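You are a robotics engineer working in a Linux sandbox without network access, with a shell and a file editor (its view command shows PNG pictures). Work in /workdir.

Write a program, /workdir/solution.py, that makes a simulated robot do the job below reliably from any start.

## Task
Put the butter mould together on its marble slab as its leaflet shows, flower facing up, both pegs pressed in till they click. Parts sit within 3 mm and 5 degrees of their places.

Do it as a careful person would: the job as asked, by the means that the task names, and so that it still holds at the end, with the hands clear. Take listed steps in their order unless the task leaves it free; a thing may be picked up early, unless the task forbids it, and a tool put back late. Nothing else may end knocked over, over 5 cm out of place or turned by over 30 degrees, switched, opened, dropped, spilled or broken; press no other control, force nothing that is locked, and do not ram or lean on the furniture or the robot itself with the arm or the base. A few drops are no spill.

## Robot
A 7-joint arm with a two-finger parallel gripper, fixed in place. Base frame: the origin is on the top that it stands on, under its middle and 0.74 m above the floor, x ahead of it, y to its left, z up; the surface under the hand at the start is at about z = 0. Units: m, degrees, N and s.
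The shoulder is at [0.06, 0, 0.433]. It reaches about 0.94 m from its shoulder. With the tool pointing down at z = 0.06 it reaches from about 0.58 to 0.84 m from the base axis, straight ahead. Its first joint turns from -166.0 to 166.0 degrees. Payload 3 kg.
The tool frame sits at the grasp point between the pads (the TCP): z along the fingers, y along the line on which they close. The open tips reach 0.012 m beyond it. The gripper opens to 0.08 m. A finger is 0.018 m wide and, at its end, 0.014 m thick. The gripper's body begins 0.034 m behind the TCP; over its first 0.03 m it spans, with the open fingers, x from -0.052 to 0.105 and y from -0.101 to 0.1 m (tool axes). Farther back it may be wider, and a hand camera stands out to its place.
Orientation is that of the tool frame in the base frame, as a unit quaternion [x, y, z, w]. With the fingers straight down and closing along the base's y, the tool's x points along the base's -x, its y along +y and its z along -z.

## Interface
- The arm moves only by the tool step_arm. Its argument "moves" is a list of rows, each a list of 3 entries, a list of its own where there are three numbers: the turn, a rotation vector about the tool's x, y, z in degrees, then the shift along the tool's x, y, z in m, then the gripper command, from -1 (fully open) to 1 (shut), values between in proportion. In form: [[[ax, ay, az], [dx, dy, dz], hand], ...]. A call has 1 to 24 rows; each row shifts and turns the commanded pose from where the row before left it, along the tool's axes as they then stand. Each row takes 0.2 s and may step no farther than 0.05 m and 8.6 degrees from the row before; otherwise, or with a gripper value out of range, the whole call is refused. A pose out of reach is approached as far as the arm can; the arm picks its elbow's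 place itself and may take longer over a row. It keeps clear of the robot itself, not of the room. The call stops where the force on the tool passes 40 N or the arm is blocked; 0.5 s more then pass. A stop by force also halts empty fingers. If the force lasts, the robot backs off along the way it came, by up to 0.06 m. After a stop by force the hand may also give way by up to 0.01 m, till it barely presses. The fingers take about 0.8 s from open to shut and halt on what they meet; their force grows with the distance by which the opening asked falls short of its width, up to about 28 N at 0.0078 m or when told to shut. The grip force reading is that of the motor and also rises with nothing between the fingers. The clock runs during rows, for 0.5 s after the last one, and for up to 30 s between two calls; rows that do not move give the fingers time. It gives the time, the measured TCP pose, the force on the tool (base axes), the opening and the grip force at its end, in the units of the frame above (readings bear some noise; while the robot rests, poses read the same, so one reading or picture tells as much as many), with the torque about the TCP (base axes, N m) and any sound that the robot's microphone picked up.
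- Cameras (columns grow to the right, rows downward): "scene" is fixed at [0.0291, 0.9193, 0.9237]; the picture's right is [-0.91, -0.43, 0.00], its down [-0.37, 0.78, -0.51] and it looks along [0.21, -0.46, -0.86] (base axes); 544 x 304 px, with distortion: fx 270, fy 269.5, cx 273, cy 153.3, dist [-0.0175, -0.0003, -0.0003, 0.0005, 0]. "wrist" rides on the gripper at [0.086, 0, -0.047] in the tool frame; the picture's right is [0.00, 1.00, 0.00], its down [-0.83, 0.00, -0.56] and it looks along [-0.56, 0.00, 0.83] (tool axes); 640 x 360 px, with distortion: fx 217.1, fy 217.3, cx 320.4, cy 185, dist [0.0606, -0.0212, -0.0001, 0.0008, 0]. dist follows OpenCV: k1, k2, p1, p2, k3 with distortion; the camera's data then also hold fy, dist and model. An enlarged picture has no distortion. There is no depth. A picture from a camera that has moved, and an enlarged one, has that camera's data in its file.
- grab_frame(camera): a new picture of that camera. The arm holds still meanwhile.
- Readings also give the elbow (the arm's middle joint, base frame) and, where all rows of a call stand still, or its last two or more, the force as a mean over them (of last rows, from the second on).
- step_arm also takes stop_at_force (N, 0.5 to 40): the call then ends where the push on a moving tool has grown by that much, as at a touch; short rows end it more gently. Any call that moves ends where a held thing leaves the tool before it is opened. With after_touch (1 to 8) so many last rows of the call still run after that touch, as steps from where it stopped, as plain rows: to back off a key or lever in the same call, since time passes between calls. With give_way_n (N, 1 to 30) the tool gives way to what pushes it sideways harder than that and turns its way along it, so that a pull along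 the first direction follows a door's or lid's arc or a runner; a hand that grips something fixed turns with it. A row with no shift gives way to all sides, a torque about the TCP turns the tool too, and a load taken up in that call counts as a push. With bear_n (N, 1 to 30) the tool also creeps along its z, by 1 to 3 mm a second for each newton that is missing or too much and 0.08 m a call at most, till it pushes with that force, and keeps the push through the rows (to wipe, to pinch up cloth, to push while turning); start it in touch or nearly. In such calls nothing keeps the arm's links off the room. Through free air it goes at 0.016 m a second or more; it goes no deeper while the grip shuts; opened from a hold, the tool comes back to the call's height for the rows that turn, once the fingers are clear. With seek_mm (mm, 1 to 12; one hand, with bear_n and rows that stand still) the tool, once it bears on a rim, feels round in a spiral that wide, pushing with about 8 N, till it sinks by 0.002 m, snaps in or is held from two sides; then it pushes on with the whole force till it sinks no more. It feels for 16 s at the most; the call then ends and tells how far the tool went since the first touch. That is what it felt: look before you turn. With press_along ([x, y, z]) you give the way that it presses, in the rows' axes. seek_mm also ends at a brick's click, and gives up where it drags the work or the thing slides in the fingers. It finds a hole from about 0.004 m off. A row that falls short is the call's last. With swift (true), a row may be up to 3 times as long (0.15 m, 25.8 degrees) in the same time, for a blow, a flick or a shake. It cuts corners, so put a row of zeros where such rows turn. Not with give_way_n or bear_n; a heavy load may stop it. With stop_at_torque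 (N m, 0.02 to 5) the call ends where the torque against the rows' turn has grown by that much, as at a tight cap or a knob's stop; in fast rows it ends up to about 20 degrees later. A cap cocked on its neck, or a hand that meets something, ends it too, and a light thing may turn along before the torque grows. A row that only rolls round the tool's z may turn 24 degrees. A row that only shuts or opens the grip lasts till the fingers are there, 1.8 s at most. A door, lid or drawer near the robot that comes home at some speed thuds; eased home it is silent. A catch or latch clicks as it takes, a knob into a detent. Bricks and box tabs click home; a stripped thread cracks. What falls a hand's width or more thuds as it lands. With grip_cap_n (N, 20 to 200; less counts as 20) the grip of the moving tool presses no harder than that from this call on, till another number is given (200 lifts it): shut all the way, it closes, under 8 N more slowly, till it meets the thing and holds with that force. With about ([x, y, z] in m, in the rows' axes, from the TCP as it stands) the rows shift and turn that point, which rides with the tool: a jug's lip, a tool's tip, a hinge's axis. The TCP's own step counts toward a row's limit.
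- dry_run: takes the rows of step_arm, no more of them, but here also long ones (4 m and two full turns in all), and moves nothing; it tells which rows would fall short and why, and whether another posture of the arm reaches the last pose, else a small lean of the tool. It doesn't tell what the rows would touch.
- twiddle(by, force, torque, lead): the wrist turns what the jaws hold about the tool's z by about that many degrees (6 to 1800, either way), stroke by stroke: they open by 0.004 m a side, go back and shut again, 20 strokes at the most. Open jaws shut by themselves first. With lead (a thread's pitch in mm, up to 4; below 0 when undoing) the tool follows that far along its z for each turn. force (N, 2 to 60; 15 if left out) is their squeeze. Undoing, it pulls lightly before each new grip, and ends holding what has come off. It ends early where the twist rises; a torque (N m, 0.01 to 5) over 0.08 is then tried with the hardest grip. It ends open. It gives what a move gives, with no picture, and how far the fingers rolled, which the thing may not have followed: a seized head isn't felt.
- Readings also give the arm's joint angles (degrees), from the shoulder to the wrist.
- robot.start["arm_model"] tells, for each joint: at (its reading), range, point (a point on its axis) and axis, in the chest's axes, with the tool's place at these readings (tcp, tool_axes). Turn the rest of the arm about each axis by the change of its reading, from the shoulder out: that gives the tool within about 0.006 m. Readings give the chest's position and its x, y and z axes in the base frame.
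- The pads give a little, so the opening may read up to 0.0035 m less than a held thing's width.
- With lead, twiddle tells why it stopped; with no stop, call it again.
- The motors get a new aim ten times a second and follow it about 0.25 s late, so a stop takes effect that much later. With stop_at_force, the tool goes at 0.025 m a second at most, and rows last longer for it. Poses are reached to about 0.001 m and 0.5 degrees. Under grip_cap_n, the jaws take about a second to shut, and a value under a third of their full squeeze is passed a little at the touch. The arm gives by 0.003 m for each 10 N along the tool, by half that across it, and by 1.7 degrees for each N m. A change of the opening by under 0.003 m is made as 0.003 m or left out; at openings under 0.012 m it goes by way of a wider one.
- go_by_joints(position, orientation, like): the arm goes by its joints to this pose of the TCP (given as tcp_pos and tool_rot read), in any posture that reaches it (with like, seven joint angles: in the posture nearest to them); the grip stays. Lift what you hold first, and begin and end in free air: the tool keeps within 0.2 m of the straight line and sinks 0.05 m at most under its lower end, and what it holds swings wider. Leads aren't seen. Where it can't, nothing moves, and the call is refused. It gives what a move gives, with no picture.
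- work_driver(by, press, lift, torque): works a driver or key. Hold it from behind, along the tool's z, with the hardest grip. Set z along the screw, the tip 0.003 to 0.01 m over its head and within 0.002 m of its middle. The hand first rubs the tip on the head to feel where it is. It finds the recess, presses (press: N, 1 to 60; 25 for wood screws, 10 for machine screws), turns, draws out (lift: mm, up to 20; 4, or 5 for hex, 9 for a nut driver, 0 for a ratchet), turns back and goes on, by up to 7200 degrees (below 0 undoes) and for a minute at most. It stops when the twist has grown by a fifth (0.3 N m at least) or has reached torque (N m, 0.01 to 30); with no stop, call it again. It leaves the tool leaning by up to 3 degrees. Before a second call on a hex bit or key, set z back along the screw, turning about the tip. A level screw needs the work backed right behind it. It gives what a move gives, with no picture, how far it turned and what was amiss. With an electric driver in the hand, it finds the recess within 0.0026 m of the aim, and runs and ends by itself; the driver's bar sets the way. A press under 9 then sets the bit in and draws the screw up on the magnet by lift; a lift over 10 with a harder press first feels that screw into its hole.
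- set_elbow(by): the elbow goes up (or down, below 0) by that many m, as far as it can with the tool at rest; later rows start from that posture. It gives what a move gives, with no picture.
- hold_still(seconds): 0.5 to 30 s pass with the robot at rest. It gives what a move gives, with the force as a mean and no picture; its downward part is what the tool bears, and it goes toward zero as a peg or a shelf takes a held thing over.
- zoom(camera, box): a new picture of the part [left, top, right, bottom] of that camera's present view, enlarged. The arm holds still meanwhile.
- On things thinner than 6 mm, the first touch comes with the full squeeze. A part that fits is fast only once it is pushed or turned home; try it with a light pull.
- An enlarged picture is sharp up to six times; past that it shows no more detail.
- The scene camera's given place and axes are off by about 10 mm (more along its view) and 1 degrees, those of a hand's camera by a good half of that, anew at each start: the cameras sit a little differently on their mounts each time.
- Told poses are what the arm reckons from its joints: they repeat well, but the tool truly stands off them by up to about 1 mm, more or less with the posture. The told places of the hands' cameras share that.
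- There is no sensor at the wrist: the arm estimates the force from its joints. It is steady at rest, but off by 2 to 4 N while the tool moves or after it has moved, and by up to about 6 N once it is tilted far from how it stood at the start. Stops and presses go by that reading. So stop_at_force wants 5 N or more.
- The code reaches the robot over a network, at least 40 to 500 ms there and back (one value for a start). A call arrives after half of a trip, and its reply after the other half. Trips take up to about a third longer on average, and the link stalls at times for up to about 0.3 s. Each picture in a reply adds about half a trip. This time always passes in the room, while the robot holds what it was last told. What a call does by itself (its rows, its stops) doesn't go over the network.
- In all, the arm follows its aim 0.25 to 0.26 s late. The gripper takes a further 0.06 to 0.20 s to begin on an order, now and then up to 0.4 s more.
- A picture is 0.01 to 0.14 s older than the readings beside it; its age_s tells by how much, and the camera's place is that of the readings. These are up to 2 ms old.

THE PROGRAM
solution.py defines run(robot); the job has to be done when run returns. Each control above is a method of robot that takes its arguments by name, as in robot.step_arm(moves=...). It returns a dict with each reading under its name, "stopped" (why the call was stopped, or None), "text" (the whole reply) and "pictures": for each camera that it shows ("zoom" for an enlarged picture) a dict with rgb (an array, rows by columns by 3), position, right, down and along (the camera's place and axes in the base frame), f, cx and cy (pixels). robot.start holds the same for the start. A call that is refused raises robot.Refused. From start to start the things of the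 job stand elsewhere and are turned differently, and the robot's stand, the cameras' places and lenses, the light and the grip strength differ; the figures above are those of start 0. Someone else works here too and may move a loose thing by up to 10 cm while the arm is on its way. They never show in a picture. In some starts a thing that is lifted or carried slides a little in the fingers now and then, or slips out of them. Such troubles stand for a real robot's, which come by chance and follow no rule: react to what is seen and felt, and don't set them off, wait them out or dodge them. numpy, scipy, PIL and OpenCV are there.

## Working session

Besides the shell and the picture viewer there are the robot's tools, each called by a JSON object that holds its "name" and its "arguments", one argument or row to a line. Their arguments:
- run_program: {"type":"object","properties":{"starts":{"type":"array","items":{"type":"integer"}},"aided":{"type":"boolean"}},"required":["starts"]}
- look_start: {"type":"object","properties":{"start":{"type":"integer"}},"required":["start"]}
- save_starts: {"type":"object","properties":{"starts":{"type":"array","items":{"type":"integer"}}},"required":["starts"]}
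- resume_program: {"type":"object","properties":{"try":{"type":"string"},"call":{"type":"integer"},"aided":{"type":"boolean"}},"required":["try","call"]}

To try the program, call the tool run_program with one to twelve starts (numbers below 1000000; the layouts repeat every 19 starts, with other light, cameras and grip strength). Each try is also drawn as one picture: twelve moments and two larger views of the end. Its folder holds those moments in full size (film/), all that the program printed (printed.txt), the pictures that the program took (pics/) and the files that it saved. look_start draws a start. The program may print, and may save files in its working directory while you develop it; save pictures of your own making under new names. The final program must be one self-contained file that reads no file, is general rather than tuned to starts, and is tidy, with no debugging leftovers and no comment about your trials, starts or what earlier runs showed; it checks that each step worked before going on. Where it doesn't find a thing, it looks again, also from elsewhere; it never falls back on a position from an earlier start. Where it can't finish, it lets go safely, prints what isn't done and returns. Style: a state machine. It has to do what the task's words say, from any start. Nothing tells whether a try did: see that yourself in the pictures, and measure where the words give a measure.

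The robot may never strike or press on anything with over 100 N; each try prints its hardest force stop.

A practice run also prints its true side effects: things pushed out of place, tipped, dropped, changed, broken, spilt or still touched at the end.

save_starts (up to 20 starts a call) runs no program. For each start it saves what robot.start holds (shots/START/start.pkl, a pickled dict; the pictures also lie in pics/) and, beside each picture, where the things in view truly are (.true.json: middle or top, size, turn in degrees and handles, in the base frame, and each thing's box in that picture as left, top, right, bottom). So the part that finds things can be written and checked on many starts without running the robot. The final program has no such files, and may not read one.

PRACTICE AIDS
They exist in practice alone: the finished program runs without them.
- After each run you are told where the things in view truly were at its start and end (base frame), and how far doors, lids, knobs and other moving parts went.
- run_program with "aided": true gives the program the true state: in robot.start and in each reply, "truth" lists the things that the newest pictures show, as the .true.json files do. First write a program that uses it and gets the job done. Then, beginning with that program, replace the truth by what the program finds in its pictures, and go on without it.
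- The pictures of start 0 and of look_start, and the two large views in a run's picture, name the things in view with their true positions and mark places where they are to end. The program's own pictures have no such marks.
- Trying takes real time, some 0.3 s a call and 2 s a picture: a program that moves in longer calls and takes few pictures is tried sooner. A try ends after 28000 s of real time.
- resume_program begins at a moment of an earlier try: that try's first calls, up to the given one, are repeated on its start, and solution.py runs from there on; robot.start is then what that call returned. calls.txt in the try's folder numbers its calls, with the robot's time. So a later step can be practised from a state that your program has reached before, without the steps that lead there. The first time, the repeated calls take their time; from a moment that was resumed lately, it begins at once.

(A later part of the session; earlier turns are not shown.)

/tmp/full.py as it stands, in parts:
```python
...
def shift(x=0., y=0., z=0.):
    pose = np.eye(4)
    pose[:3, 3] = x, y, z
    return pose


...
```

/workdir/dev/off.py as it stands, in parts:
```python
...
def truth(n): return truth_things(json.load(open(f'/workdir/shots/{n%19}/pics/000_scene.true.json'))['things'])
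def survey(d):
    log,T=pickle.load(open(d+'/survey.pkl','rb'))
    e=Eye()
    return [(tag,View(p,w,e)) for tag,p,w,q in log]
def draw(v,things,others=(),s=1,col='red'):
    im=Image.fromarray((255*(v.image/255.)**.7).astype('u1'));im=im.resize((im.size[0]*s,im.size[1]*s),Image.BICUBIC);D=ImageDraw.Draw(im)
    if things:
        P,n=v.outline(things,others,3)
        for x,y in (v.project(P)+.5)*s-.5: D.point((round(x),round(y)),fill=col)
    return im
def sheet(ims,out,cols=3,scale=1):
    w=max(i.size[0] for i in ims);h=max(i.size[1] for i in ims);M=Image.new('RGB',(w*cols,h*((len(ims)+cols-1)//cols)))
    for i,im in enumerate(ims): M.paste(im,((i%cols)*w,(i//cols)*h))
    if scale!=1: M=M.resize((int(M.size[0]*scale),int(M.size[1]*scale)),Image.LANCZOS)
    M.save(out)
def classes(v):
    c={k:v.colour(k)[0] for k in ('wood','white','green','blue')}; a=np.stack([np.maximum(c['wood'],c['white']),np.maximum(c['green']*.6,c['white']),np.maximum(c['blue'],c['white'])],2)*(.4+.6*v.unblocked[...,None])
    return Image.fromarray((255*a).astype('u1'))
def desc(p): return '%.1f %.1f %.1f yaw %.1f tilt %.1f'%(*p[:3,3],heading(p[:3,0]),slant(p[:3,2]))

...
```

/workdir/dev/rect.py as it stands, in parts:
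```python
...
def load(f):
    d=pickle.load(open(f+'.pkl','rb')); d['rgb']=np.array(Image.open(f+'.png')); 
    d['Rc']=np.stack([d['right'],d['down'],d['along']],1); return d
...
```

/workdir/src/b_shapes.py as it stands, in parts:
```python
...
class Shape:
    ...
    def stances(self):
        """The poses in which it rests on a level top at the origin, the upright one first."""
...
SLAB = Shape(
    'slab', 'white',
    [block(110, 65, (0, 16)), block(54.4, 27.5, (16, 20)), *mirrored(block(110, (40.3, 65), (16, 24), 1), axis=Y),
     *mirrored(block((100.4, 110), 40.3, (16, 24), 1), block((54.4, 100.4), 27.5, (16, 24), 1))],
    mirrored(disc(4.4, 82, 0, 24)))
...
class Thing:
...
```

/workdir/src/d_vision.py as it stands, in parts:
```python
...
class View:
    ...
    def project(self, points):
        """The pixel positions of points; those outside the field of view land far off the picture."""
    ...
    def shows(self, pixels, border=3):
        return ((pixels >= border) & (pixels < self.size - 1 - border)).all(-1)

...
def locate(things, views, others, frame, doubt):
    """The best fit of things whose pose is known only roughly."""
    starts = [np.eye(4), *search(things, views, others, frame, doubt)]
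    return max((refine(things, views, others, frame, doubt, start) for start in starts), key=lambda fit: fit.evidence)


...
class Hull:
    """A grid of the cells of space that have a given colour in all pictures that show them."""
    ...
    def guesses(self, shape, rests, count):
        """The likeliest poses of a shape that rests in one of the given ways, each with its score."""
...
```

```bash
cd /workdir; cat dev/off.py dev/t3.py dev/collect.py; cat mont.py
```

```text
import sys,pickle,glob,json,time,os
src=''.join(open(f).read() for f in sorted(glob.glob('/workdir/src/*.py')))
open('/tmp/full.py','w').write(src); sys.path.insert(0,'/tmp')
from full import *
from PIL import Image,ImageDraw
np.set_printoptions(precision=2,suppress=True,linewidth=200)
NAMES={'grooved marble slab':SLAB,'long mould board':LONG_BOARD,'short mould board':SHORT_BOARD,'walnut yoke':YOKE,'carved flower print':PRINT,'butter plunger':PLUNGER,'boxwood peg':PEG,'butter mould leaflet':LEAFLET,'mould parts board':TRAY,'mould board rack':TRAY}
def truth_things(L):
    out=[]
    for t in L:
        if t['name'] in NAMES:
            s=NAMES[t['name']]; yaw=t.get('yaw',0)+(90 if s is YOKE else 180 if s is LONG_BOARD else 0)
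            out.append(Thing(s,shift(t['centre'][0]*1e3,t['centre'][1]*1e3,t['foot_top_z'][0]*1e3)@spin(yaw*Z)))
    return out
def truth(n): return truth_things(json.load(open(f'/workdir/shots/{n%19}/pics/000_scene.true.json'))['things'])
def survey(d):
    log,T=pickle.load(open(d+'/survey.pkl','rb'))
    e=Eye()
    return [(tag,View(p,w,e)) for tag,p,w,q in log]
def draw(v,things,others=(),s=1,col='red'):
    im=Image.fromarray((255*(v.image/255.)**.7).astype('u1'));im=im.resize((im.size[0]*s,im.size[1]*s),Image.BICUBIC);D=ImageDraw.Draw(im)
    if things:
        P,n=v.outline(things,others,3)
        for x,y in (v.project(P)+.5)*s-.5: D.point((round(x),round(y)),fill=col)
    return im
def sheet(ims,out,cols=3,scale=1):
    w=max(i.size[0] for i in ims);h=max(i.size[1] for i in ims);M=Image.new('RGB',(w*cols,h*((len(ims)+cols-1)//cols)))
    for i,im in enumerate(ims): M.paste(im,((i%cols)*w,(i//cols)*h))
    if scale!=1: M=M.resize((int(M.size[0]*scale),int(M.size[1]*scale)),Image.LANCZOS)
    M.save(out)
def classes(v):
    c={k:v.colour(k)[0] for k in ('wood','white','green','blue')}; a=np.stack([np.maximum(c['wood'],c['white']),np.maximum(c['green']*.6,c['white']),np.maximum(c['blue'],c['white'])],2)*(.4+.6*v.unblocked[...,None])
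    return Image.fromarray((255*a).astype('u1'))
def desc(p): return '%.1f %.1f %.1f yaw %.1f tilt %.1f'%(*p[:3,3],heading(p[:3,0]),slant(p[:3,2]))

E6=Eye();E6.mount=twisted(np.array([3.5,0,11.5,-.06,.5,.08]))
def old(name,e=E6):
    p=pickle.load(open('/workdir/runs/'+name+'.pkl','rb'));p['rgb']=np.array(Image.open('/workdir/runs/'+name+'.png').convert('RGB'))
    return View(p,p.get('w',80),e)
def crop(v,things,others,P,s,size=(440,440)):
    u=v.project(np.array(P,float));x0,y0=int(u[0]-size[0]/s/2),int(u[1]-size[1]/s/2)
    return draw(v,things,others,s).crop((x0*s,y0*s,x0*s+size[0],y0*s+size[1]))
from off import *
import full;full.GAMMA=float(sys.argv[1])
ims=[];out={}
for d,n in (('019_start0',0),('018_start3',3),('019_start4',4),('019_start7',7),('019_start14',14)):
    S=survey('../runs/'+d);T=truth(n);V=[v for _,v in S]
    slab=[t for t in T if t.shape is SLAB][0]; others=[t for t in T if t.shape is not SLAB and t.shape is not TRAY]
    sv=[v for tag,v in S if tag=='slab']
    t0=time.time()
    g=Thing(SLAB,shift(7,-8,0)@slab.pose@spin(4*Z))
    mount,g.pose=first_mount(g,sv,others)
    (n,'first',desc(g.pose),'mount',mount[:3,3],turn_of(mount),round(time.time()-t0,1))
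    V[0].eye.mount=mount
    for it,(vs,re) in enumerate(((sv,(4,2.5)),(V,(3,2,1.5)))):
        f=refine([g],vs,others,shift(*g.centre),np.array([6,6,.4,.05,.05,3]),reaches=re,calibrate=True);g.pose=f.motion@g.pose
        mount=mount@f.mount
        V[0].eye.mount=mount
        if it: print('  ',round(f.support,2),desc(g.pose),'true',desc(slab.pose),'mount',mount[:3,3],turn_of(mount),round(time.time()-t0,1))
    out[d]=mount
    ims+=[draw(sv[1],[g],others,2).crop((200,60,1100,660))]
pickle.dump(out,open('/tmp/mounts.pkl','wb'))
sheet(ims[:4],'/tmp/a.png',2)
import pickle
np.set_printoptions(precision=1,suppress=True,linewidth=200)
def run(robot):
    arm=Arm(robot); log=[]
    T={}
    for t in robot.start['truth'] if isinstance(robot.start['truth'],list) else robot.start['truth']['things']: T.setdefault(t['name'],[]).append(t)
    def shot(tag,box=None):
        arm.rest()
        r=robot.grab_frame(camera='wrist') if box is None else robot.zoom(camera='wrist',box=box)
        p=r['pictures']['wrist' if box is None else 'zoom']
        arm.tie(camera_pose(p)@inverse(CAMERA_IN_TOOL))
        log.append((tag,p,arm.opening,arm.joints))
        tr=r.get('truth') or []
        for t in tr if isinstance(tr,list) else tr['things']: T.setdefault(t['name'],[t])
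    hand=PALM+fingers(80)
    obstacles=FIXED+Boxes.around([block((150,1200),1200,(0,265))])
    def go(goal):
        poses,q=route(arm.aim,arm.joints,goal,hand,obstacles,45)
        if not arm.reaches(poses): print('not reach',goal[:3,3]); return False
        ok=arm.follow(poses)
        dq=np.abs(arm.joints-posture(goal)[0]).max()
        if not ok: print('go',ok,arm.stopped,goal[:3,3],arm.joints,q)
        return ok
    arm.follow([placed(arm.aim,[*arm.aim[:2,3],380])])
    az=[-85,-55,-25,5,35,65]
    if azimuth(arm.aim[:3,3])>-10: az=az[::-1]
    for a in az:
        if go(hand_pose(SHOULDER*(1,1,0)+500*towards(a)+400*Z,a,25)): shot('sweep')
    def pose(t): return shift(t['centre'][0]*1e3,t['centre'][1]*1e3,0)@spin(t.get('yaw',0)*Z)
    obstacles=FIXED+LEAFLET.boxes.moved(pose(T.get('butter mould leaflet',[dict(centre=[.535,.38],yaw=-90)])[0]))
    tg=[('slab',pose(T['grooved marble slab'][0])[:3,3]+20*Z,(380,380,280,280)),('rack',pose(T['long mould board'][0])[:3,3]+45*Z,(360,)*3),('tray',np.mean([pose(t)[:3,3] for n in ('walnut yoke','carved flower print','butter plunger') for t in T[n][:1]],0)+45*Z,(360,)*3)]
    for n,p,d in tg[1:]: obstacles=obstacles+Boxes.around([block(150,150,(0,115))]).moved(shift(p[0],p[1],0))
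    for n,p,d in tg:
        for v in viewpoints(p,d,hand,obstacles):
            if go(v):
                dist=np.linalg.norm((v@CAMERA_IN_TOOL)[:3,3]-p); h=217*(150 if n=='slab' else 185)/dist
                shot(n,[int(320-h*1.15),int(185-h),int(320+h*1.15),int(185+h)])
    print(len(log),[p['rgb'].shape for _,p,_,_ in log[6:8]],arm.offset)
    pickle.dump((log,T),open('survey.pkl','wb'))
import sys
from PIL import Image
def mont(files,out,cols=2,rot=0,scale=1):
    ims=[Image.open(f).convert('RGB').rotate(rot) for f in files]
    w=max(i.size[0] for i in ims);h=max(i.size[1] for i in ims)
    rows=(len(ims)+cols-1)//cols
    M=Image.new('RGB',(w*cols,h*rows))
    for i,im in enumerate(ims): M.paste(im,((i%cols)*w,(i//cols)*h))
    if scale!=1: M=M.resize((int(M.size[0]*scale),int(M.size[1]*scale)),Image.LANCZOS)
    M.save(out)
if __name__=='__main__':
    mont(sys.argv[5:],sys.argv[1],int(sys.argv[2]),int(sys.argv[3]),float(sys.argv[4]))
```

View /workdir/start0/pics/000_scene.png

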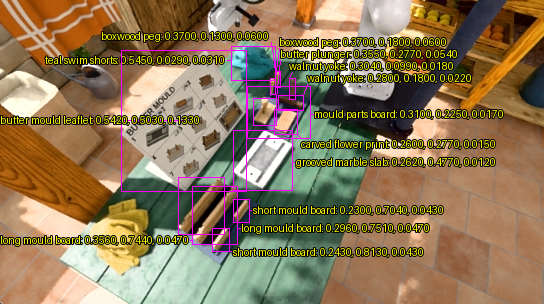

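```bash
cd /workdir; cat > dev/t7.py <<'EOF'
from off import *
for n in range(19):
    L=json.load(open(f'/workdir/shots/{n}/pics/000_scene.true.json'))['things']
    print(n,' | '.join('%s %d,%d,%d/%d y%d'%(t['name'].split()[-1][:5]+t['name'][0],t['centre'][0]*1e3,t['centre'][1]*1e3,t['foot_top_z'][0]*1e3,t['foot_top_z'][1]*1e3,t.get('yaw',0)) for t in L if 'foot_top_z' in t))
EOF
cd dev; python t7.py; python - <<'EOF'
import json
print(json.dumps(json.load(open('/workdir/shots/0/pics/000_scene.true.json')))[:2500])
EOF
```

```text
0 slabg 262,477,0/24 y-96 | boardl 296,751,8/86 y-97 | boards 243,813,8/78 y-97 | yokew 280,180,8/36 y-90 | boardl 356,744,8/86 y83 | boards 230,704,8/78 y-97 | yokew 304,99,0/37 y-160 | printc 260,277,8/22 y-90 | plungb 355,277,8/100 y-90 | pegb 370,180,8/113 y180 | pegb 370,130,8/113 y180 | leaflb 542,503,0/265 y-93 | boardm 310,225,0/33 y-90
1 slabg 253,133,0/24 y-87 | boardl 242,396,8/86 y-92 | boards 184,453,8/78 y-92 | yokew 219,-163,8/36 y-90 | boardl 302,395,8/86 y88 | boards 181,343,8/78 y-92 | yokew 219,-213,8/36 y-90 | printc 199,-66,8/22 y-90 | plungb 294,-66,8/100 y-90 | pegb 309,-163,8/113 y-180 | pegb 309,-213,8/113 y-180 | rackm 242,396,0/18 y-92 | leaflb 486,121,0/265 y-89
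2 slabg 310,480,0/24 y-90 | boardl 296,753,8/86 y-95 | boards 241,813,8/78 y-95 | yokew 270,180,8/36 y-88 | boardl 356,748,8/86 y85 | boards 232,703,8/78 y-95 | yokew 271,130,8/36 y-88 | printc 247,277,8/22 y-88 | plungb 342,280,8/100 y-88 | pegb 360,183,8/113 y-178 | pegb 361,133,8/113 y-178 | boardm 298,226,0/33 y-88 | leaflb 536,474,0/265 y-91
3 slabg 325,-78,0/24 y-128 | boardl 540,101,8/86 y-134 | boards 536,183,8/78 y-134 | yokew 113,-283,8/36 y-135 | boardl 583,59,8/86 y46 | boards 459,104,8/78 y-134 | yokew 78,-318,8/36 y-135 | printc 168,-200,8/22 y-135 | plungb 235,-267,8/100 y-135 | pegb 177,-346,8/113 y135 | pegb 141,-382,8/113 y135 | leaflb 490,-269,0/265 y-138 | boardm 166,-272,0/33 y-135
4 slabg 365,-59,0/24 y146 | boardl 527,88,8/86 y-135 | boards 523,170,8/78 y-135 | yokew 113,-272,8/36 y-132 | boardl 569,46,8/86 y45 | boards 445,92,8/78 y-135 | yokew 80,-309,8/36 y-132 | printc 163,-187,8/22 y-132 | plungb 234,-250,8/100 y-132 | pegb 180,-332,8/113 y138 | pegb 147,-370,8/113 y138 | rackm 527,88,0/18 y-135 | leaflb 542,-225,0/265 y-136
5 slabg 292,175,0/24 y-87 | boardl 298,442,8/86 y-90 | boards 238,497,8/78 y-90 | yokew 280,-120,8/36 y-90 | boardl 358,442,8/86 y90 | boards 238,387,8/78 y-90 | yokew 280,-170,8/36 y-90 | printc 260,-23,8/22 y-90 | plungb 355,-23,8/100 y-90 | pegb 370,-120,8/113 y180 | pegb 370,-170,8/113 y180 | leaflb 544,162,0/265 y-91 | boardm 310,-75,0/33 y-90
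6 slabg 310,480,0/24 y-90 | boardl 310,738,8/86 y-90 | boards 250,793,8/78 y-90 | yokew 280,180,8/36 y-90 | boardl 370,737,8/86 y90 | boards 249,683,8/78 y-90 | yokew 280,130,8/36 y-90 | printc 260,277,8/22 y-90 | plungb 355,277,8/100 y-90 | pegb 370,180,8/113 y180 | pegb 370,130,8/113 y180 | boardm 310,225,0/33 y-90 | leaflb 538,496,0/265 y-85
7 slabg 329,185,0/24 y90 | boardl 300,461,8/86 y-93 | boards 243,519,8/78 y-93 | yokew 280,-120,8/36 y-90 | boardl 360,458,8/86 y87 | boards 237,409,8/78 y-93 | yokew 280,-170,8/36 y-90 | printc 260,-23,8/22 y-90 | plungb 399,-33,8/100 y92 | pegb 370,-120,8/113 y180 | pegb 370,-170,8/113 y180 | leaflb 540,180,0/265 y-90 | rackm 300,461,0/18 y-93
8 slabg 287,385,0/24 y-86 | boardl 283,650,8/86 y-93 | boards 225,708,8/78 y-93 | yokew 280,80,8/36 y-90 | boardl 343,647,8/86 y87 | boards 220,598,8/78 y-93 | yokew 280,30,8/36 y-90 | printc 260,177,8/22 y-90 | plungb 367,199,8/100 y25 | pegb 370,80,8/113 y-180 | pegb 370,30,8/113 y-180 | rackm 283,650,0/18 y-93
9 slabg 303,-123,0/24 y38 | boardl 495,82,8/86 y-130 | boards 485,162,8/78 y-130 | yokew 78,-318,8/36 y-135 | boardl 541,43,8/86 y50 | boards 414,78,8/78 y-130 | yokew 42,-354,8/36 y-135 | printc 132,-235,8/22 y-135 | plungb 232,-322,8/100 y45 | pegb 141,-382,8/113 y135 | pegb 106,-417,8/113 y135 | rackm 495,82,0/18 y-130 | leaflb 474,-290,0/265 y-135
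10 slabg 365,-50,0/24 y-138 | boardl 558,150,8/86 y-138 | boards 559,231,8/78 y-138 | yokew 148,-247,8/36 y-135 | boardl 598,105,8/86 y42 | boards 477,158,8/78 y-138 | yokew 113,-283,8/36 y-135 | printc 203,-165,8/22 y-135 | plungb 270,-232,8/100 y-135 | pegb 212,-311,8/113 y135 | pegb 177,-346,8/113 y135 | rackm 558,150,0/18 y-138 | leaflb 548,-214,0/265 y-135
11 slabg 302,376,0/24 y-86 | boardl 290,637,8/86 y-100 | boards 240,701,8/78 y-100 | yokew 280,80,8/36 y-90 | boardl 349,627,8/86 y80 | boards 222,592,8/78 y-100 | yokew 280,30,8/36 y-90 | printc 260,177,8/22 y-90 | plungb 355,177,8/100 y-90 | pegb 370,80,8/113 y-180 | pegb 370,30,8/113 y-180 | leaflb 540,364,0/265 y-86 | boardm 310,125,0/33 y-90 | rackm 290,637,0/18 y-100
12 slabg 311,179,0/24 y-85 | boardl 312,437,8/86 y-89 | boards 251,491,8/78 y-89 | yokew 280,-120,8/36 y-90 | boardl 372,437,8/86 y91 | boards 253,381,8/78 y-89 | yokew 280,-170,8/36 y-90 | printc 260,-23,8/22 y-90 | plungb 399,-28,8/100 y-85 | pegb 370,-120,8/113 y180 | pegb 370,-170,8/113 y180 | boardm 310,-75,0/33 y-90 | leaflb 537,275,0/265 y-89
13 slabg 314,-124,0/24 y-137 | boardl 491,53,8/86 y-135 | boards 488,134,8/78 y-135 | yokew 78,-318,8/36 y-135 | boardl 534,11,8/86 y45 | boards 410,57,8/78 y-135 | yokew 31,-381,0/37 y-22 | printc 132,-235,8/22 y-135 | plungb 199,-303,8/100 y-135 | pegb 141,-382,8/113 y135 | pegb 106,-417,8/113 y135 | leaflb 420,-340,0/265 y-137 | boardm 131,-308,0/33 y-135 | rackm 491,53,0/18 y-135
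14 slabg 280,303,0/24 y-5 | boardl 308,536,8/86 y-95 | boards 253,596,8/78 y-95 | yokew 289,-19,8/36 y-83 | boardl 368,530,8/86 y85 | boards 243,486,8/78 y-95 | yokew 295,-68,8/36 y-83 | printc 257,75,8/22 y-83 | plungb 364,143,8/100 y-81 | pegb 379,-8,8/113 y-173 | pegb 385,-57,8/113 y-173 | rackm 308,536,0/18 y-95 | leaflb 540,280,0/265 y-90
15 slabg 293,-131,0/24 y133 | boardl 502,85,8/86 y-145 | boards 512,166,8/78 y-145 | yokew 78,-318,8/36 y-135 | boardl 536,36,8/86 y35 | boards 422,103,8/78 y-145 | yokew 42,-354,8/36 y-135 | printc 132,-235,8/22 y-135 | plungb 240,-278,8/100 y163 | pegb 141,-382,8/113 y135 | pegb 106,-417,8/113 y135 | boardm 131,-308,0/33 y-135 | leaflb 474,-290,0/265 y-135
16 slabg 346,-86,0/24 y-135 | boardl 521,90,8/86 y-139 | boards 523,171,8/78 y-139 | yokew 113,-283,8/36 y-135 | boardl 561,45,8/86 y41 | boards 440,99,8/78 y-139 | yokew 74,-351,0/37 y-86 | printc 168,-200,8/22 y-135 | plungb 252,-267,8/100 y32 | pegb 177,-346,8/113 y135 | pegb 141,-382,8/113 y135 | boardm 166,-272,0/33 y-135 | leaflb 522,-249,0/265 y-131
17 slabg 310,480,0/24 y-90 | boardl 296,735,8/86 y-97 | boards 243,797,8/78 y-97 | yokew 280,180,8/36 y-90 | boardl 356,728,8/86 y83 | boards 230,688,8/78 y-97 | yokew 280,130,8/36 y-90 | printc 260,277,8/22 y-90 | plungb 358,251,8/100 y180 | pegb 370,180,8/113 y180 | pegb 370,130,8/113 y180 | boardm 310,225,0/33 y-90 | leaflb 538,492,0/265 y-89
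18 slabg 279,-48,0/24 y124 | boardl 450,102,8/86 y-128 | boards 437,182,8/78 y-128 | yokew 45,-269,8/36 y-138 | boardl 498,65,8/86 y52 | boards 369,95,8/78 y-128 | yokew 1,-310,8/36 y45 | printc 105,-190,8/22 y-138 | plungb 185,-270,8/100 y-127 | pegb 105,-337,8/113 y132 | pegb 68,-370,8/113 y132 | leaflb 417,-278,0/265 y-136 | boardm 99,-262,0/33 y-138
{"time_s": 0.0, "things": [{"name": "grooved marble slab", "centre": [0.262, 0.477, 0.012], "size": [0.22, 0.13, 0.024], "yaw": -96.0, "tilt": 0, "foot_top_z": [0.0, 0.024], "box": [233, 130, 292, 190]}, {"name": "long mould board", "centre": [0.296, 0.751, 0.047], "size": [0.2, 0.012, 0.078], "yaw": -97.0, "tilt": 0, "foot_top_z": [0.008, 0.086], "box": [192, 186, 237, 244]}, {"name": "short mould board", "centre": [0.243, 0.813, 0.043], "size": [0.063, 0.01, 0.07], "yaw": -97.0, "tilt": 0, "foot_top_z": [0.008, 0.078], "box": [212, 228, 229, 251]}, {"name": "walnut yoke", "centre": [0.28, 0.18, 0.022], "size": [0.018, 0.108, 0.028], "yaw": -90.0, "tilt": 0, "foot_top_z": [0.008, 0.036], "box": [278, 95, 303, 110]}, {"name": "long mould board", "centre": [0.356, 0.744, 0.047], "size": [0.2, 0.012, 0.078], "yaw": 83.0, "tilt": 0, "foot_top_z": [0.008, 0.086], "box": [178, 177, 224, 234]}, {"name": "short mould board", "centre": [0.23, 0.704, 0.043], "size": [0.063, 0.01, 0.07], "yaw": -97.0, "tilt": 0, "foot_top_z": [0.008, 0.078], "box": [233, 199, 249, 222]}, {"name": "walnut yoke", "centre": [0.304, 0.099, 0.018], "size": [0.018, 0.108, 0.028], "yaw": -160.0, "tilt": 5, "foot_top_z": [0.0, 0.037], "box": [289, 78, 295, 99]}, {"name": "carved flower print", "centre": [0.26, 0.277, 0.015], "size": [0.108, 0.054, 0.014], "yaw": -90.0, "tilt": 0, "foot_top_z": [0.008, 0.022], "box": [274, 109, 297, 134]}, {"name": "butter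 plunger", "centre": [0.355, 0.277, 0.054], "size": [0.108, 0.054, 0.092], "yaw": -90.0, "tilt": 0, "foot_top_z": [0.008, 0.1], "box": [253, 98, 276, 125]}, {"name": "boxwood peg", "centre": [0.37, 0.18, 0.06], "size": [0.021, 0.021, 0.105], "yaw": 180.0, "tilt": 0, "foot_top_z": [0.008, 0.113], "box": [270, 78, 275, 94]}, {"name": "boxwood peg", "centre": [0.37, 0.13, 0.06], "size": [0.021, 0.021, 0.105], "yaw": 180.0, "tilt": 0, "foot_top_z": [0.008, 0.113], "box": [275, 71, 280, 87]}, {"name": "teal swim shorts", "centre": [0.545, 0.029, 0.031], "corners": [[0.602, -0.063, 0.008], [0.656, 0.019, 0.008], [0.534, 0.143, 0.022], [0.444, -0.009, 0.006]], "top_z": 0.106, "own_corners": [[0.502, 0.061, 0.001], [0.532, -0.051, 0.001], [0.578, -0.013, 0.004], [0.599, 0.022, 0.001]], "lies_open": 0.24, "neck": [0.655, 0.006, 0.02], "box": [231, 46, 275, 80]}, {"name": "butter mould leaflet", "centre": [0.542, 0.503, 0.133], "size": [0.42, 0.193, 0.265], "yaw": -93.0, "tilt": 0, "foot_top_z": [0.0, 0.265], "box": [121, 50, 246, 191]}, {"name": "mo
```

```bash
cd /workdir/dev; cat > t8.py <<'EOF'
from off import *
d=sys.argv[1]
S=survey('../runs/'+d)
ims=[draw(v,[]) for _,v in S]
sheet(ims,'/tmp/a.png',4,.72)
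sheet([classes(v) for _,v in S],'/tmp/b.png',4,.72)
EOF
python t8.py 019_start0; cat ../runs/008_start6/calls.txt | head -20; ls ../runs/008_start6 | head -50
```

```text
1 0.8 s step_arm
2 4.0 s step_arm
3 5.3 s step_arm
4 7.0 s step_arm
5 7.9 s step_arm
6 9.5 s step_arm
7 10.6 s hold_still
8 10.7 s grab_frame
9 11.0 s zoom
10 11.3 s zoom
11 12.5 s step_arm
12 13.7 s step_arm
13 14.8 s hold_still
14 15.6 s step_arm
15 16.3 s step_arm
16 17.4 s hold_still
17 18.9 s step_arm
18 20.0 s hold_still
19 20.1 s grab_frame
20 20.4 s zoom
calls.txt
film
film.png
long1_done.pkl
long1_done.png
long1_done_0.pkl
long1_done_0.png
long1_done_1.pkl
long1_done_1.png
long1_down.pkl
long1_down.png
long1_down_0.pkl
long1_down_0.png
long1_down_1.pkl
long1_down_1.png
long1_grip.pkl
long1_grip.png
long1_grip_0.pkl
long1_grip_0.png
long1_grip_1.pkl
long1_grip_1.png
long1_hover.pkl
long1_hover.png
long1_hover_0.pkl
long1_hover_0.png
long1_hover_1.pkl
long1_hover_1.png
long1_pre.pkl
long1_pre.png
long1_pre_0.pkl
long1_pre_0.png
long1_pre_1.pkl
long1_pre_1.png
long1_up.pkl
long1_up.png
long1_up_0.pkl
long1_up_0.png
long1_up_1.pkl
long1_up_1.png
long2_done.pkl
long2_done.png
long2_done_0.pkl
long2_done_0.png
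long2_done_1.pkl
long2_done_1.png
long2_down.pkl
long2_down.png
long2_down_0.pkl
long2_down_0.png
long2_down_1.pkl
```

View /tmp/a.png

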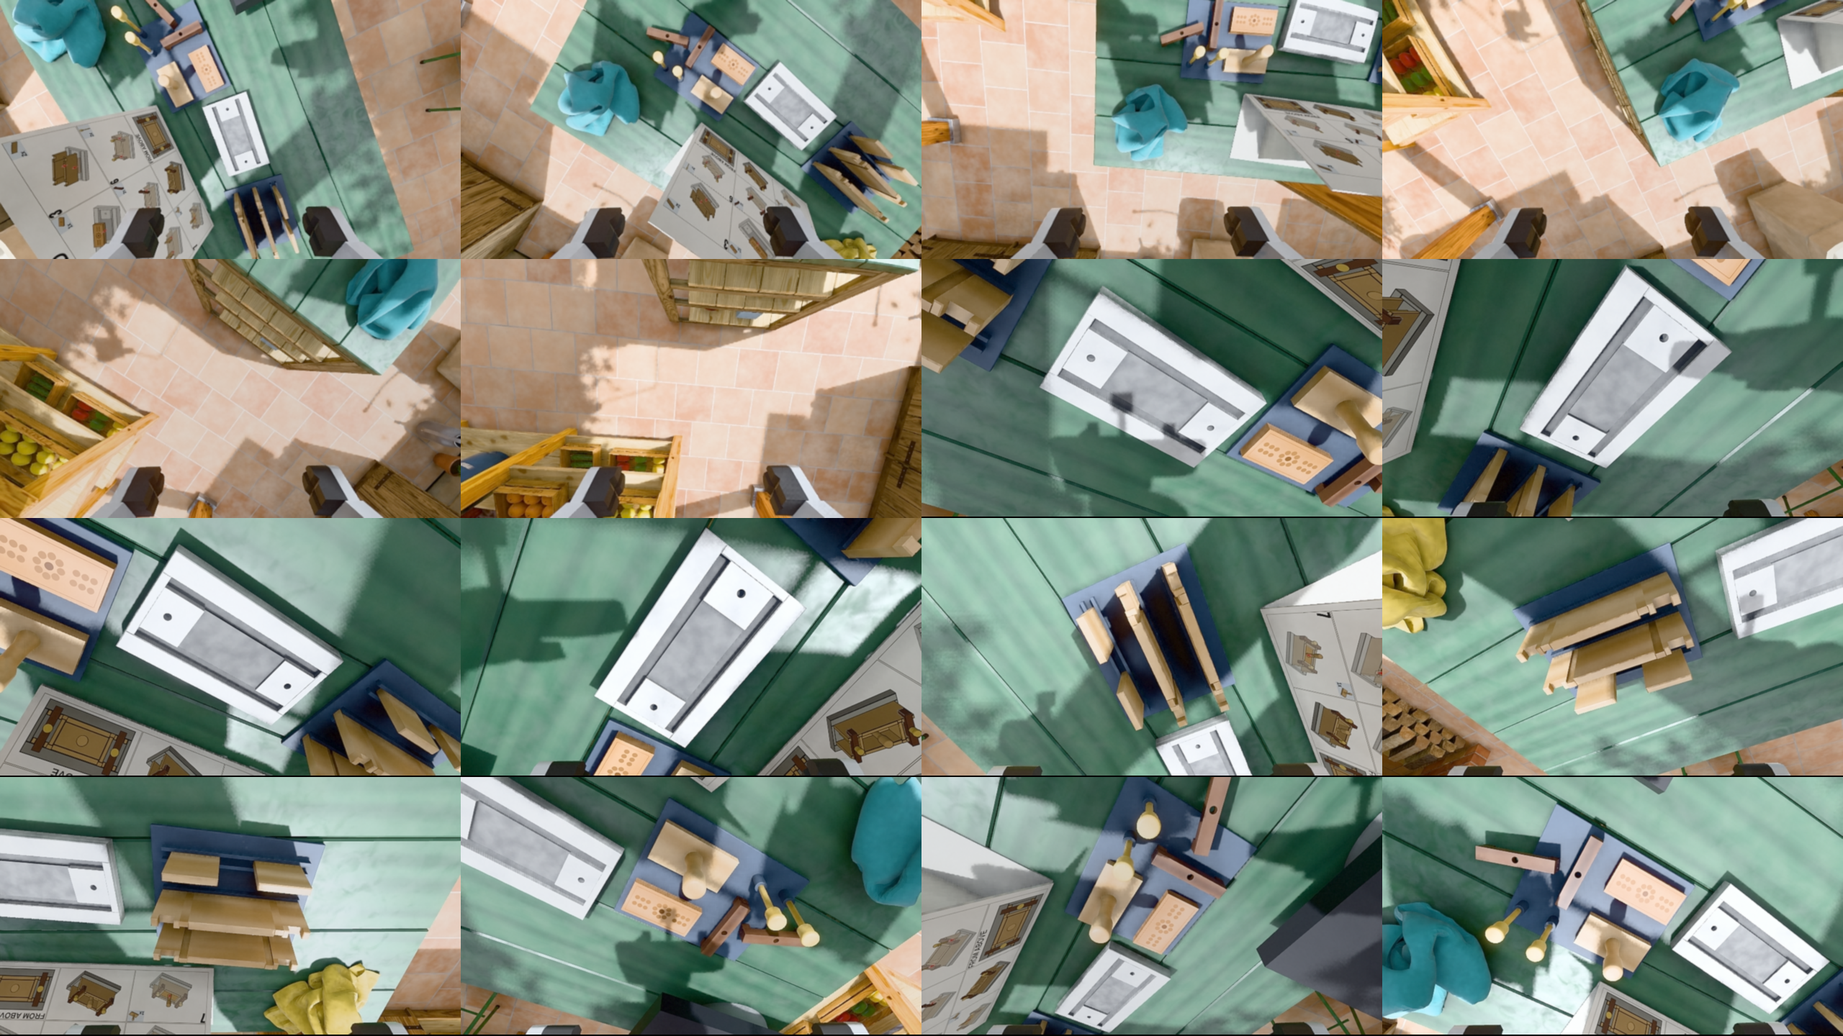

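View /tmp/b.png

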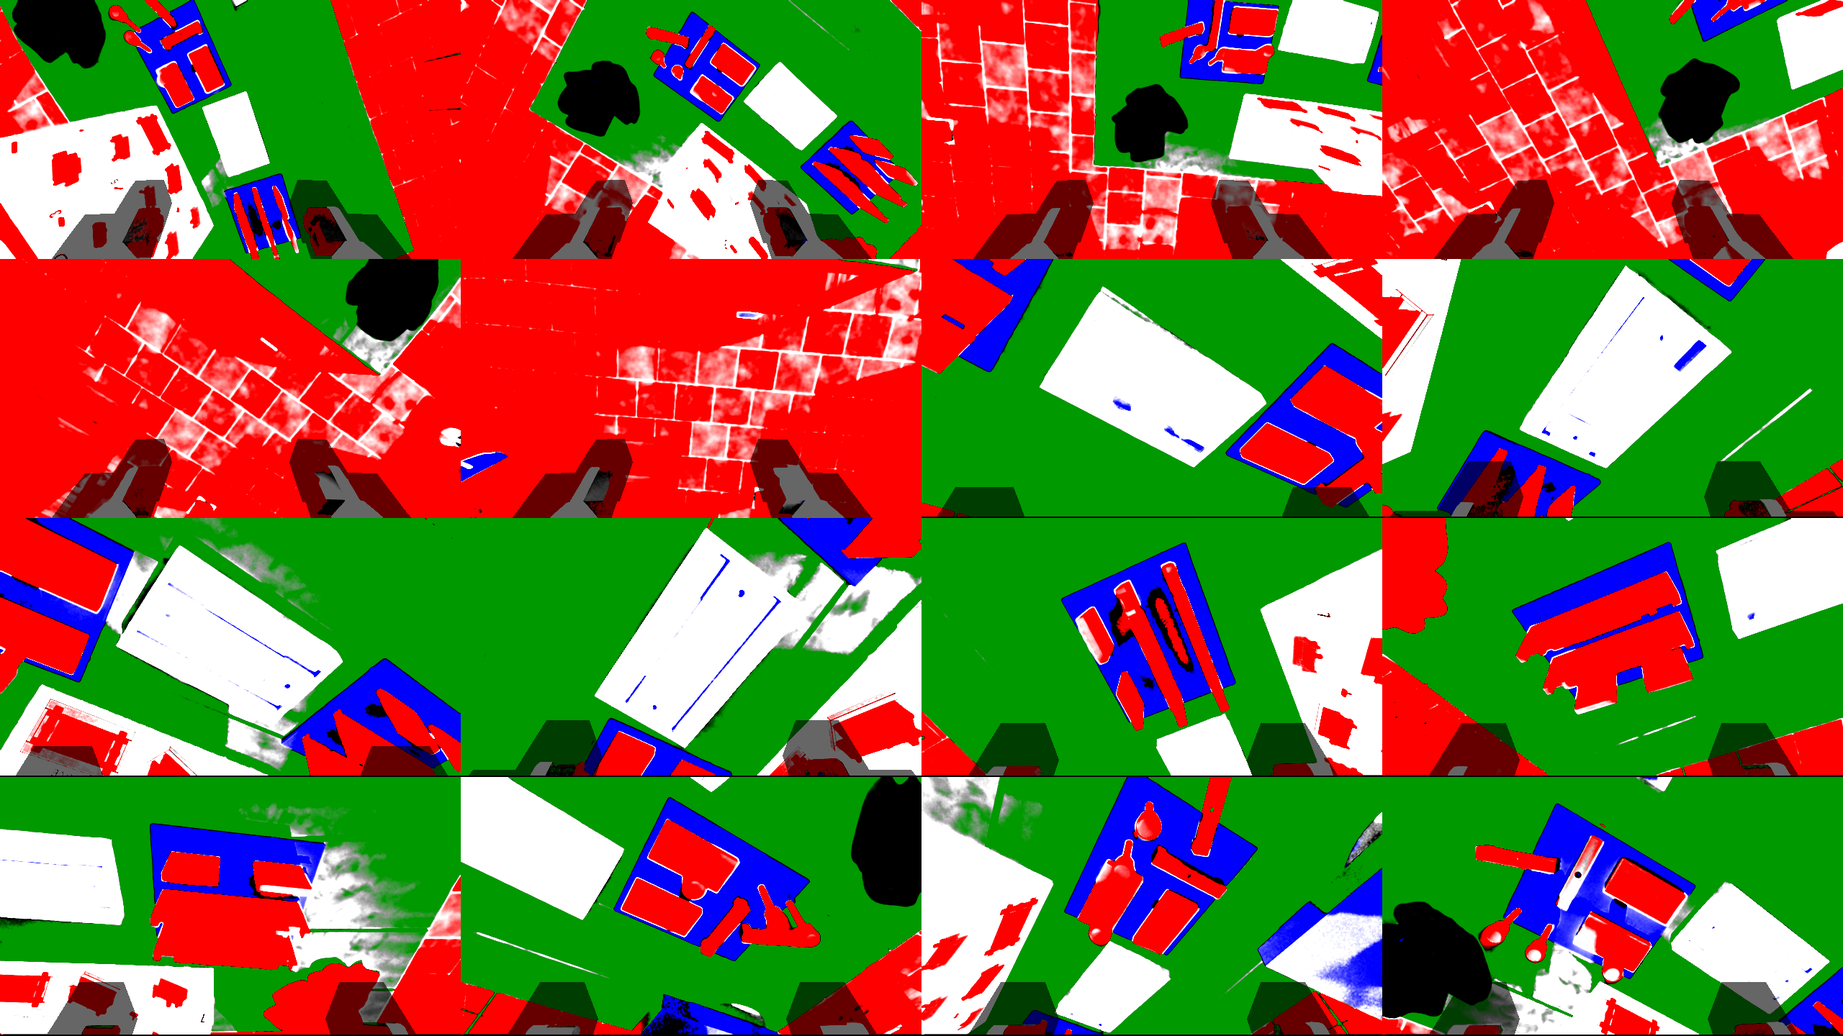

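```bash
cd /workdir/dev; python - <<'EOF'
import json,glob,collections
C=collections.defaultdict(list)
for n in range(19):
    for cam in ('scene','wrist'):
        for t in json.load(open(f'/workdir/shots/{n}/pics/000_{cam}.true.json'))['things']:
            if not any(k in t['name'] for k in ('mould','slab','yoke','peg','print','plunger')):
                C[n].append('%s %s %s'%(t['name'],[round(1e3*x) for x in t['centre'][:2]],t.get('size') or t.get('top_z')))
for n in C: print(n,sorted(set(C[n])))
EOF
cat > t9.py <<'EOF'
from off import *
for d,n in (('019_start0',0),('018_start3',3),('019_start4',4),('019_start7',7),('019_start14',14)):
    S=survey('../runs/'+d);T=truth(n);V=[v for tag,v in S if tag=='sweep']
    t0=time.time()
    H=Hull(V,'white',(-200,-700,4),(900,1000,60),8)
    g=H.guesses(SLAB,SLAB.stances[:1],4)
    print(n,round(time.time()-t0,1),[desc(t.pose) for t in T if t.shape is SLAB])
    for s,p in g:
        th=Thing(SLAB,p)
        vs=[v for v in V if v.shows(v.project(th.centre),30)]
        fs=[locate([th],[v],[],shift(*th.centre),np.array([12,12,7,.6,.6,5])) for v in vs]
        print('   %.2f'%s,desc(p),[round(f.support,2) for f in fs],round(time.time()-t0,1))
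EOF
python t9.py
```

```text
0 ['teal swim shorts [545, 29] 0.106']
2 ['teal swim shorts [545, 30] 0.106']
3 ['teal swim shorts [194, -577] 0.106']
5 ['teal swim shorts [545, -271] 0.106']
6 ['teal swim shorts [545, 29] 0.106']
9 ['yellow t-shirt [804, 29] 0.111']
12 ['teal swim shorts [545, -271] 0.106']
15 ['teal swim shorts [159, -612] 0.106']
16 ['teal swim shorts [194, -577] 0.106']
17 ['teal swim shorts [545, 29] 0.106']
18 ['teal swim shorts [124, -577] 0.106']
0 0.4 ['262.0 477.0 0.0 yaw -96.0 tilt 0.0']
   0.85 264.0 484.0 0.0 yaw 84.0 tilt 0.0 [np.float64(0.9), np.float64(0.71), np.float64(0.78)] 1.6
   0.79 264.0 500.0 0.0 yaw 90.0 tilt 0.0 [np.float64(0.9), np.float64(0.71), np.float64(0.77)] 2.2
   0.72 256.0 468.0 0.0 yaw 90.0 tilt 0.0 [np.float64(0.9), np.float64(0.71), np.float64(0.78)] 2.8
   0.68 248.0 484.0 0.0 yaw 96.0 tilt 0.0 [np.float64(0.9), np.float64(0.71), np.float64(0.77)] 3.6
3 0.4 ['325.0 -78.0 0.0 yaw -128.0 tilt 0.0']
   0.76 320.0 -76.0 0.0 yaw 54.0 tilt 0.0 [np.float64(0.78), np.float64(0.79)] 1.1
   0.59 464.0 -428.0 0.0 yaw 36.0 tilt 0.0 [np.float64(0.26), np.float64(0.24), np.float64(0.36), np.float64(0.36)] 2.5
   0.59 304.0 -76.0 0.0 yaw 48.0 tilt 0.0 [np.float64(0.78), np.float64(0.79)] 2.9
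   0.58 472.0 -364.0 0.0 yaw 24.0 tilt 0.0 [np.float64(0.34), np.float64(0.27), np.float64(0.38), np.float64(0.33)] 3.9
4 0.2 ['365.0 -59.0 0.0 yaw 146.0 tilt 0.0']
   0.81 368.0 -52.0 0.0 yaw 144.0 tilt 0.0 [np.float64(0.78), np.float64(0.77), np.float64(0.87)] 1.6
   0.69 384.0 -52.0 0.0 yaw 144.0 tilt 0.0 [np.float64(0.78), np.float64(0.77), np.float64(0.87), np.float64(0.8)] 2.7
   0.63 376.0 -68.0 0.0 yaw 150.0 tilt 0.0 [np.float64(0.77), np.float64(0.87), np.float64(0.8)] 3.4
   0.63 368.0 -36.0 0.0 yaw 144.0 tilt 0.0 [np.float64(0.78), np.float64(0.76), np.float64(0.87)] 4.0
7 0.5 ['329.0 185.0 0.0 yaw 90.0 tilt 0.0']
   0.84 328.0 180.0 0.0 yaw 90.0 tilt 0.0 [np.float64(0.8), np.float64(0.79), np.float64(0.7)] 1.7
   0.68 328.0 164.0 0.0 yaw 90.0 tilt 0.0 [np.float64(0.8), np.float64(0.79), np.float64(0.7)] 2.3
   0.68 688.0 268.0 0.0 yaw 90.0 tilt 0.0 [np.float64(0.36), np.float64(0.34), np.float64(0.34), np.float64(0.23)] 3.4
   0.66 688.0 252.0 0.0 yaw 90.0 tilt 0.0 [np.float64(0.39), np.float64(0.38), np.float64(0.34), np.float64(0.25)] 4.2
14 0.3 ['280.0 303.0 0.0 yaw -5.0 tilt 0.0']
   0.80 272.0 300.0 0.0 yaw 0.0 tilt 0.0 [np.float64(0.81), np.float64(0.84), np.float64(0.72)] 1.5
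   0.67 288.0 300.0 0.0 yaw 174.0 tilt 0.0 [np.float64(0.81), np.float64(0.83), np.float64(0.74)] 2.2
   0.65 272.0 300.0 0.0 yaw 162.0 tilt 0.0 [np.float64(0.81), np.float64(0.84), np.float64(0.73)] 2.8
   0.59 280.0 316.0 0.0 yaw 174.0 tilt 0.0 [np.float64(0.81), np.float64(0.83), np.float64(0.73)] 3.5
```

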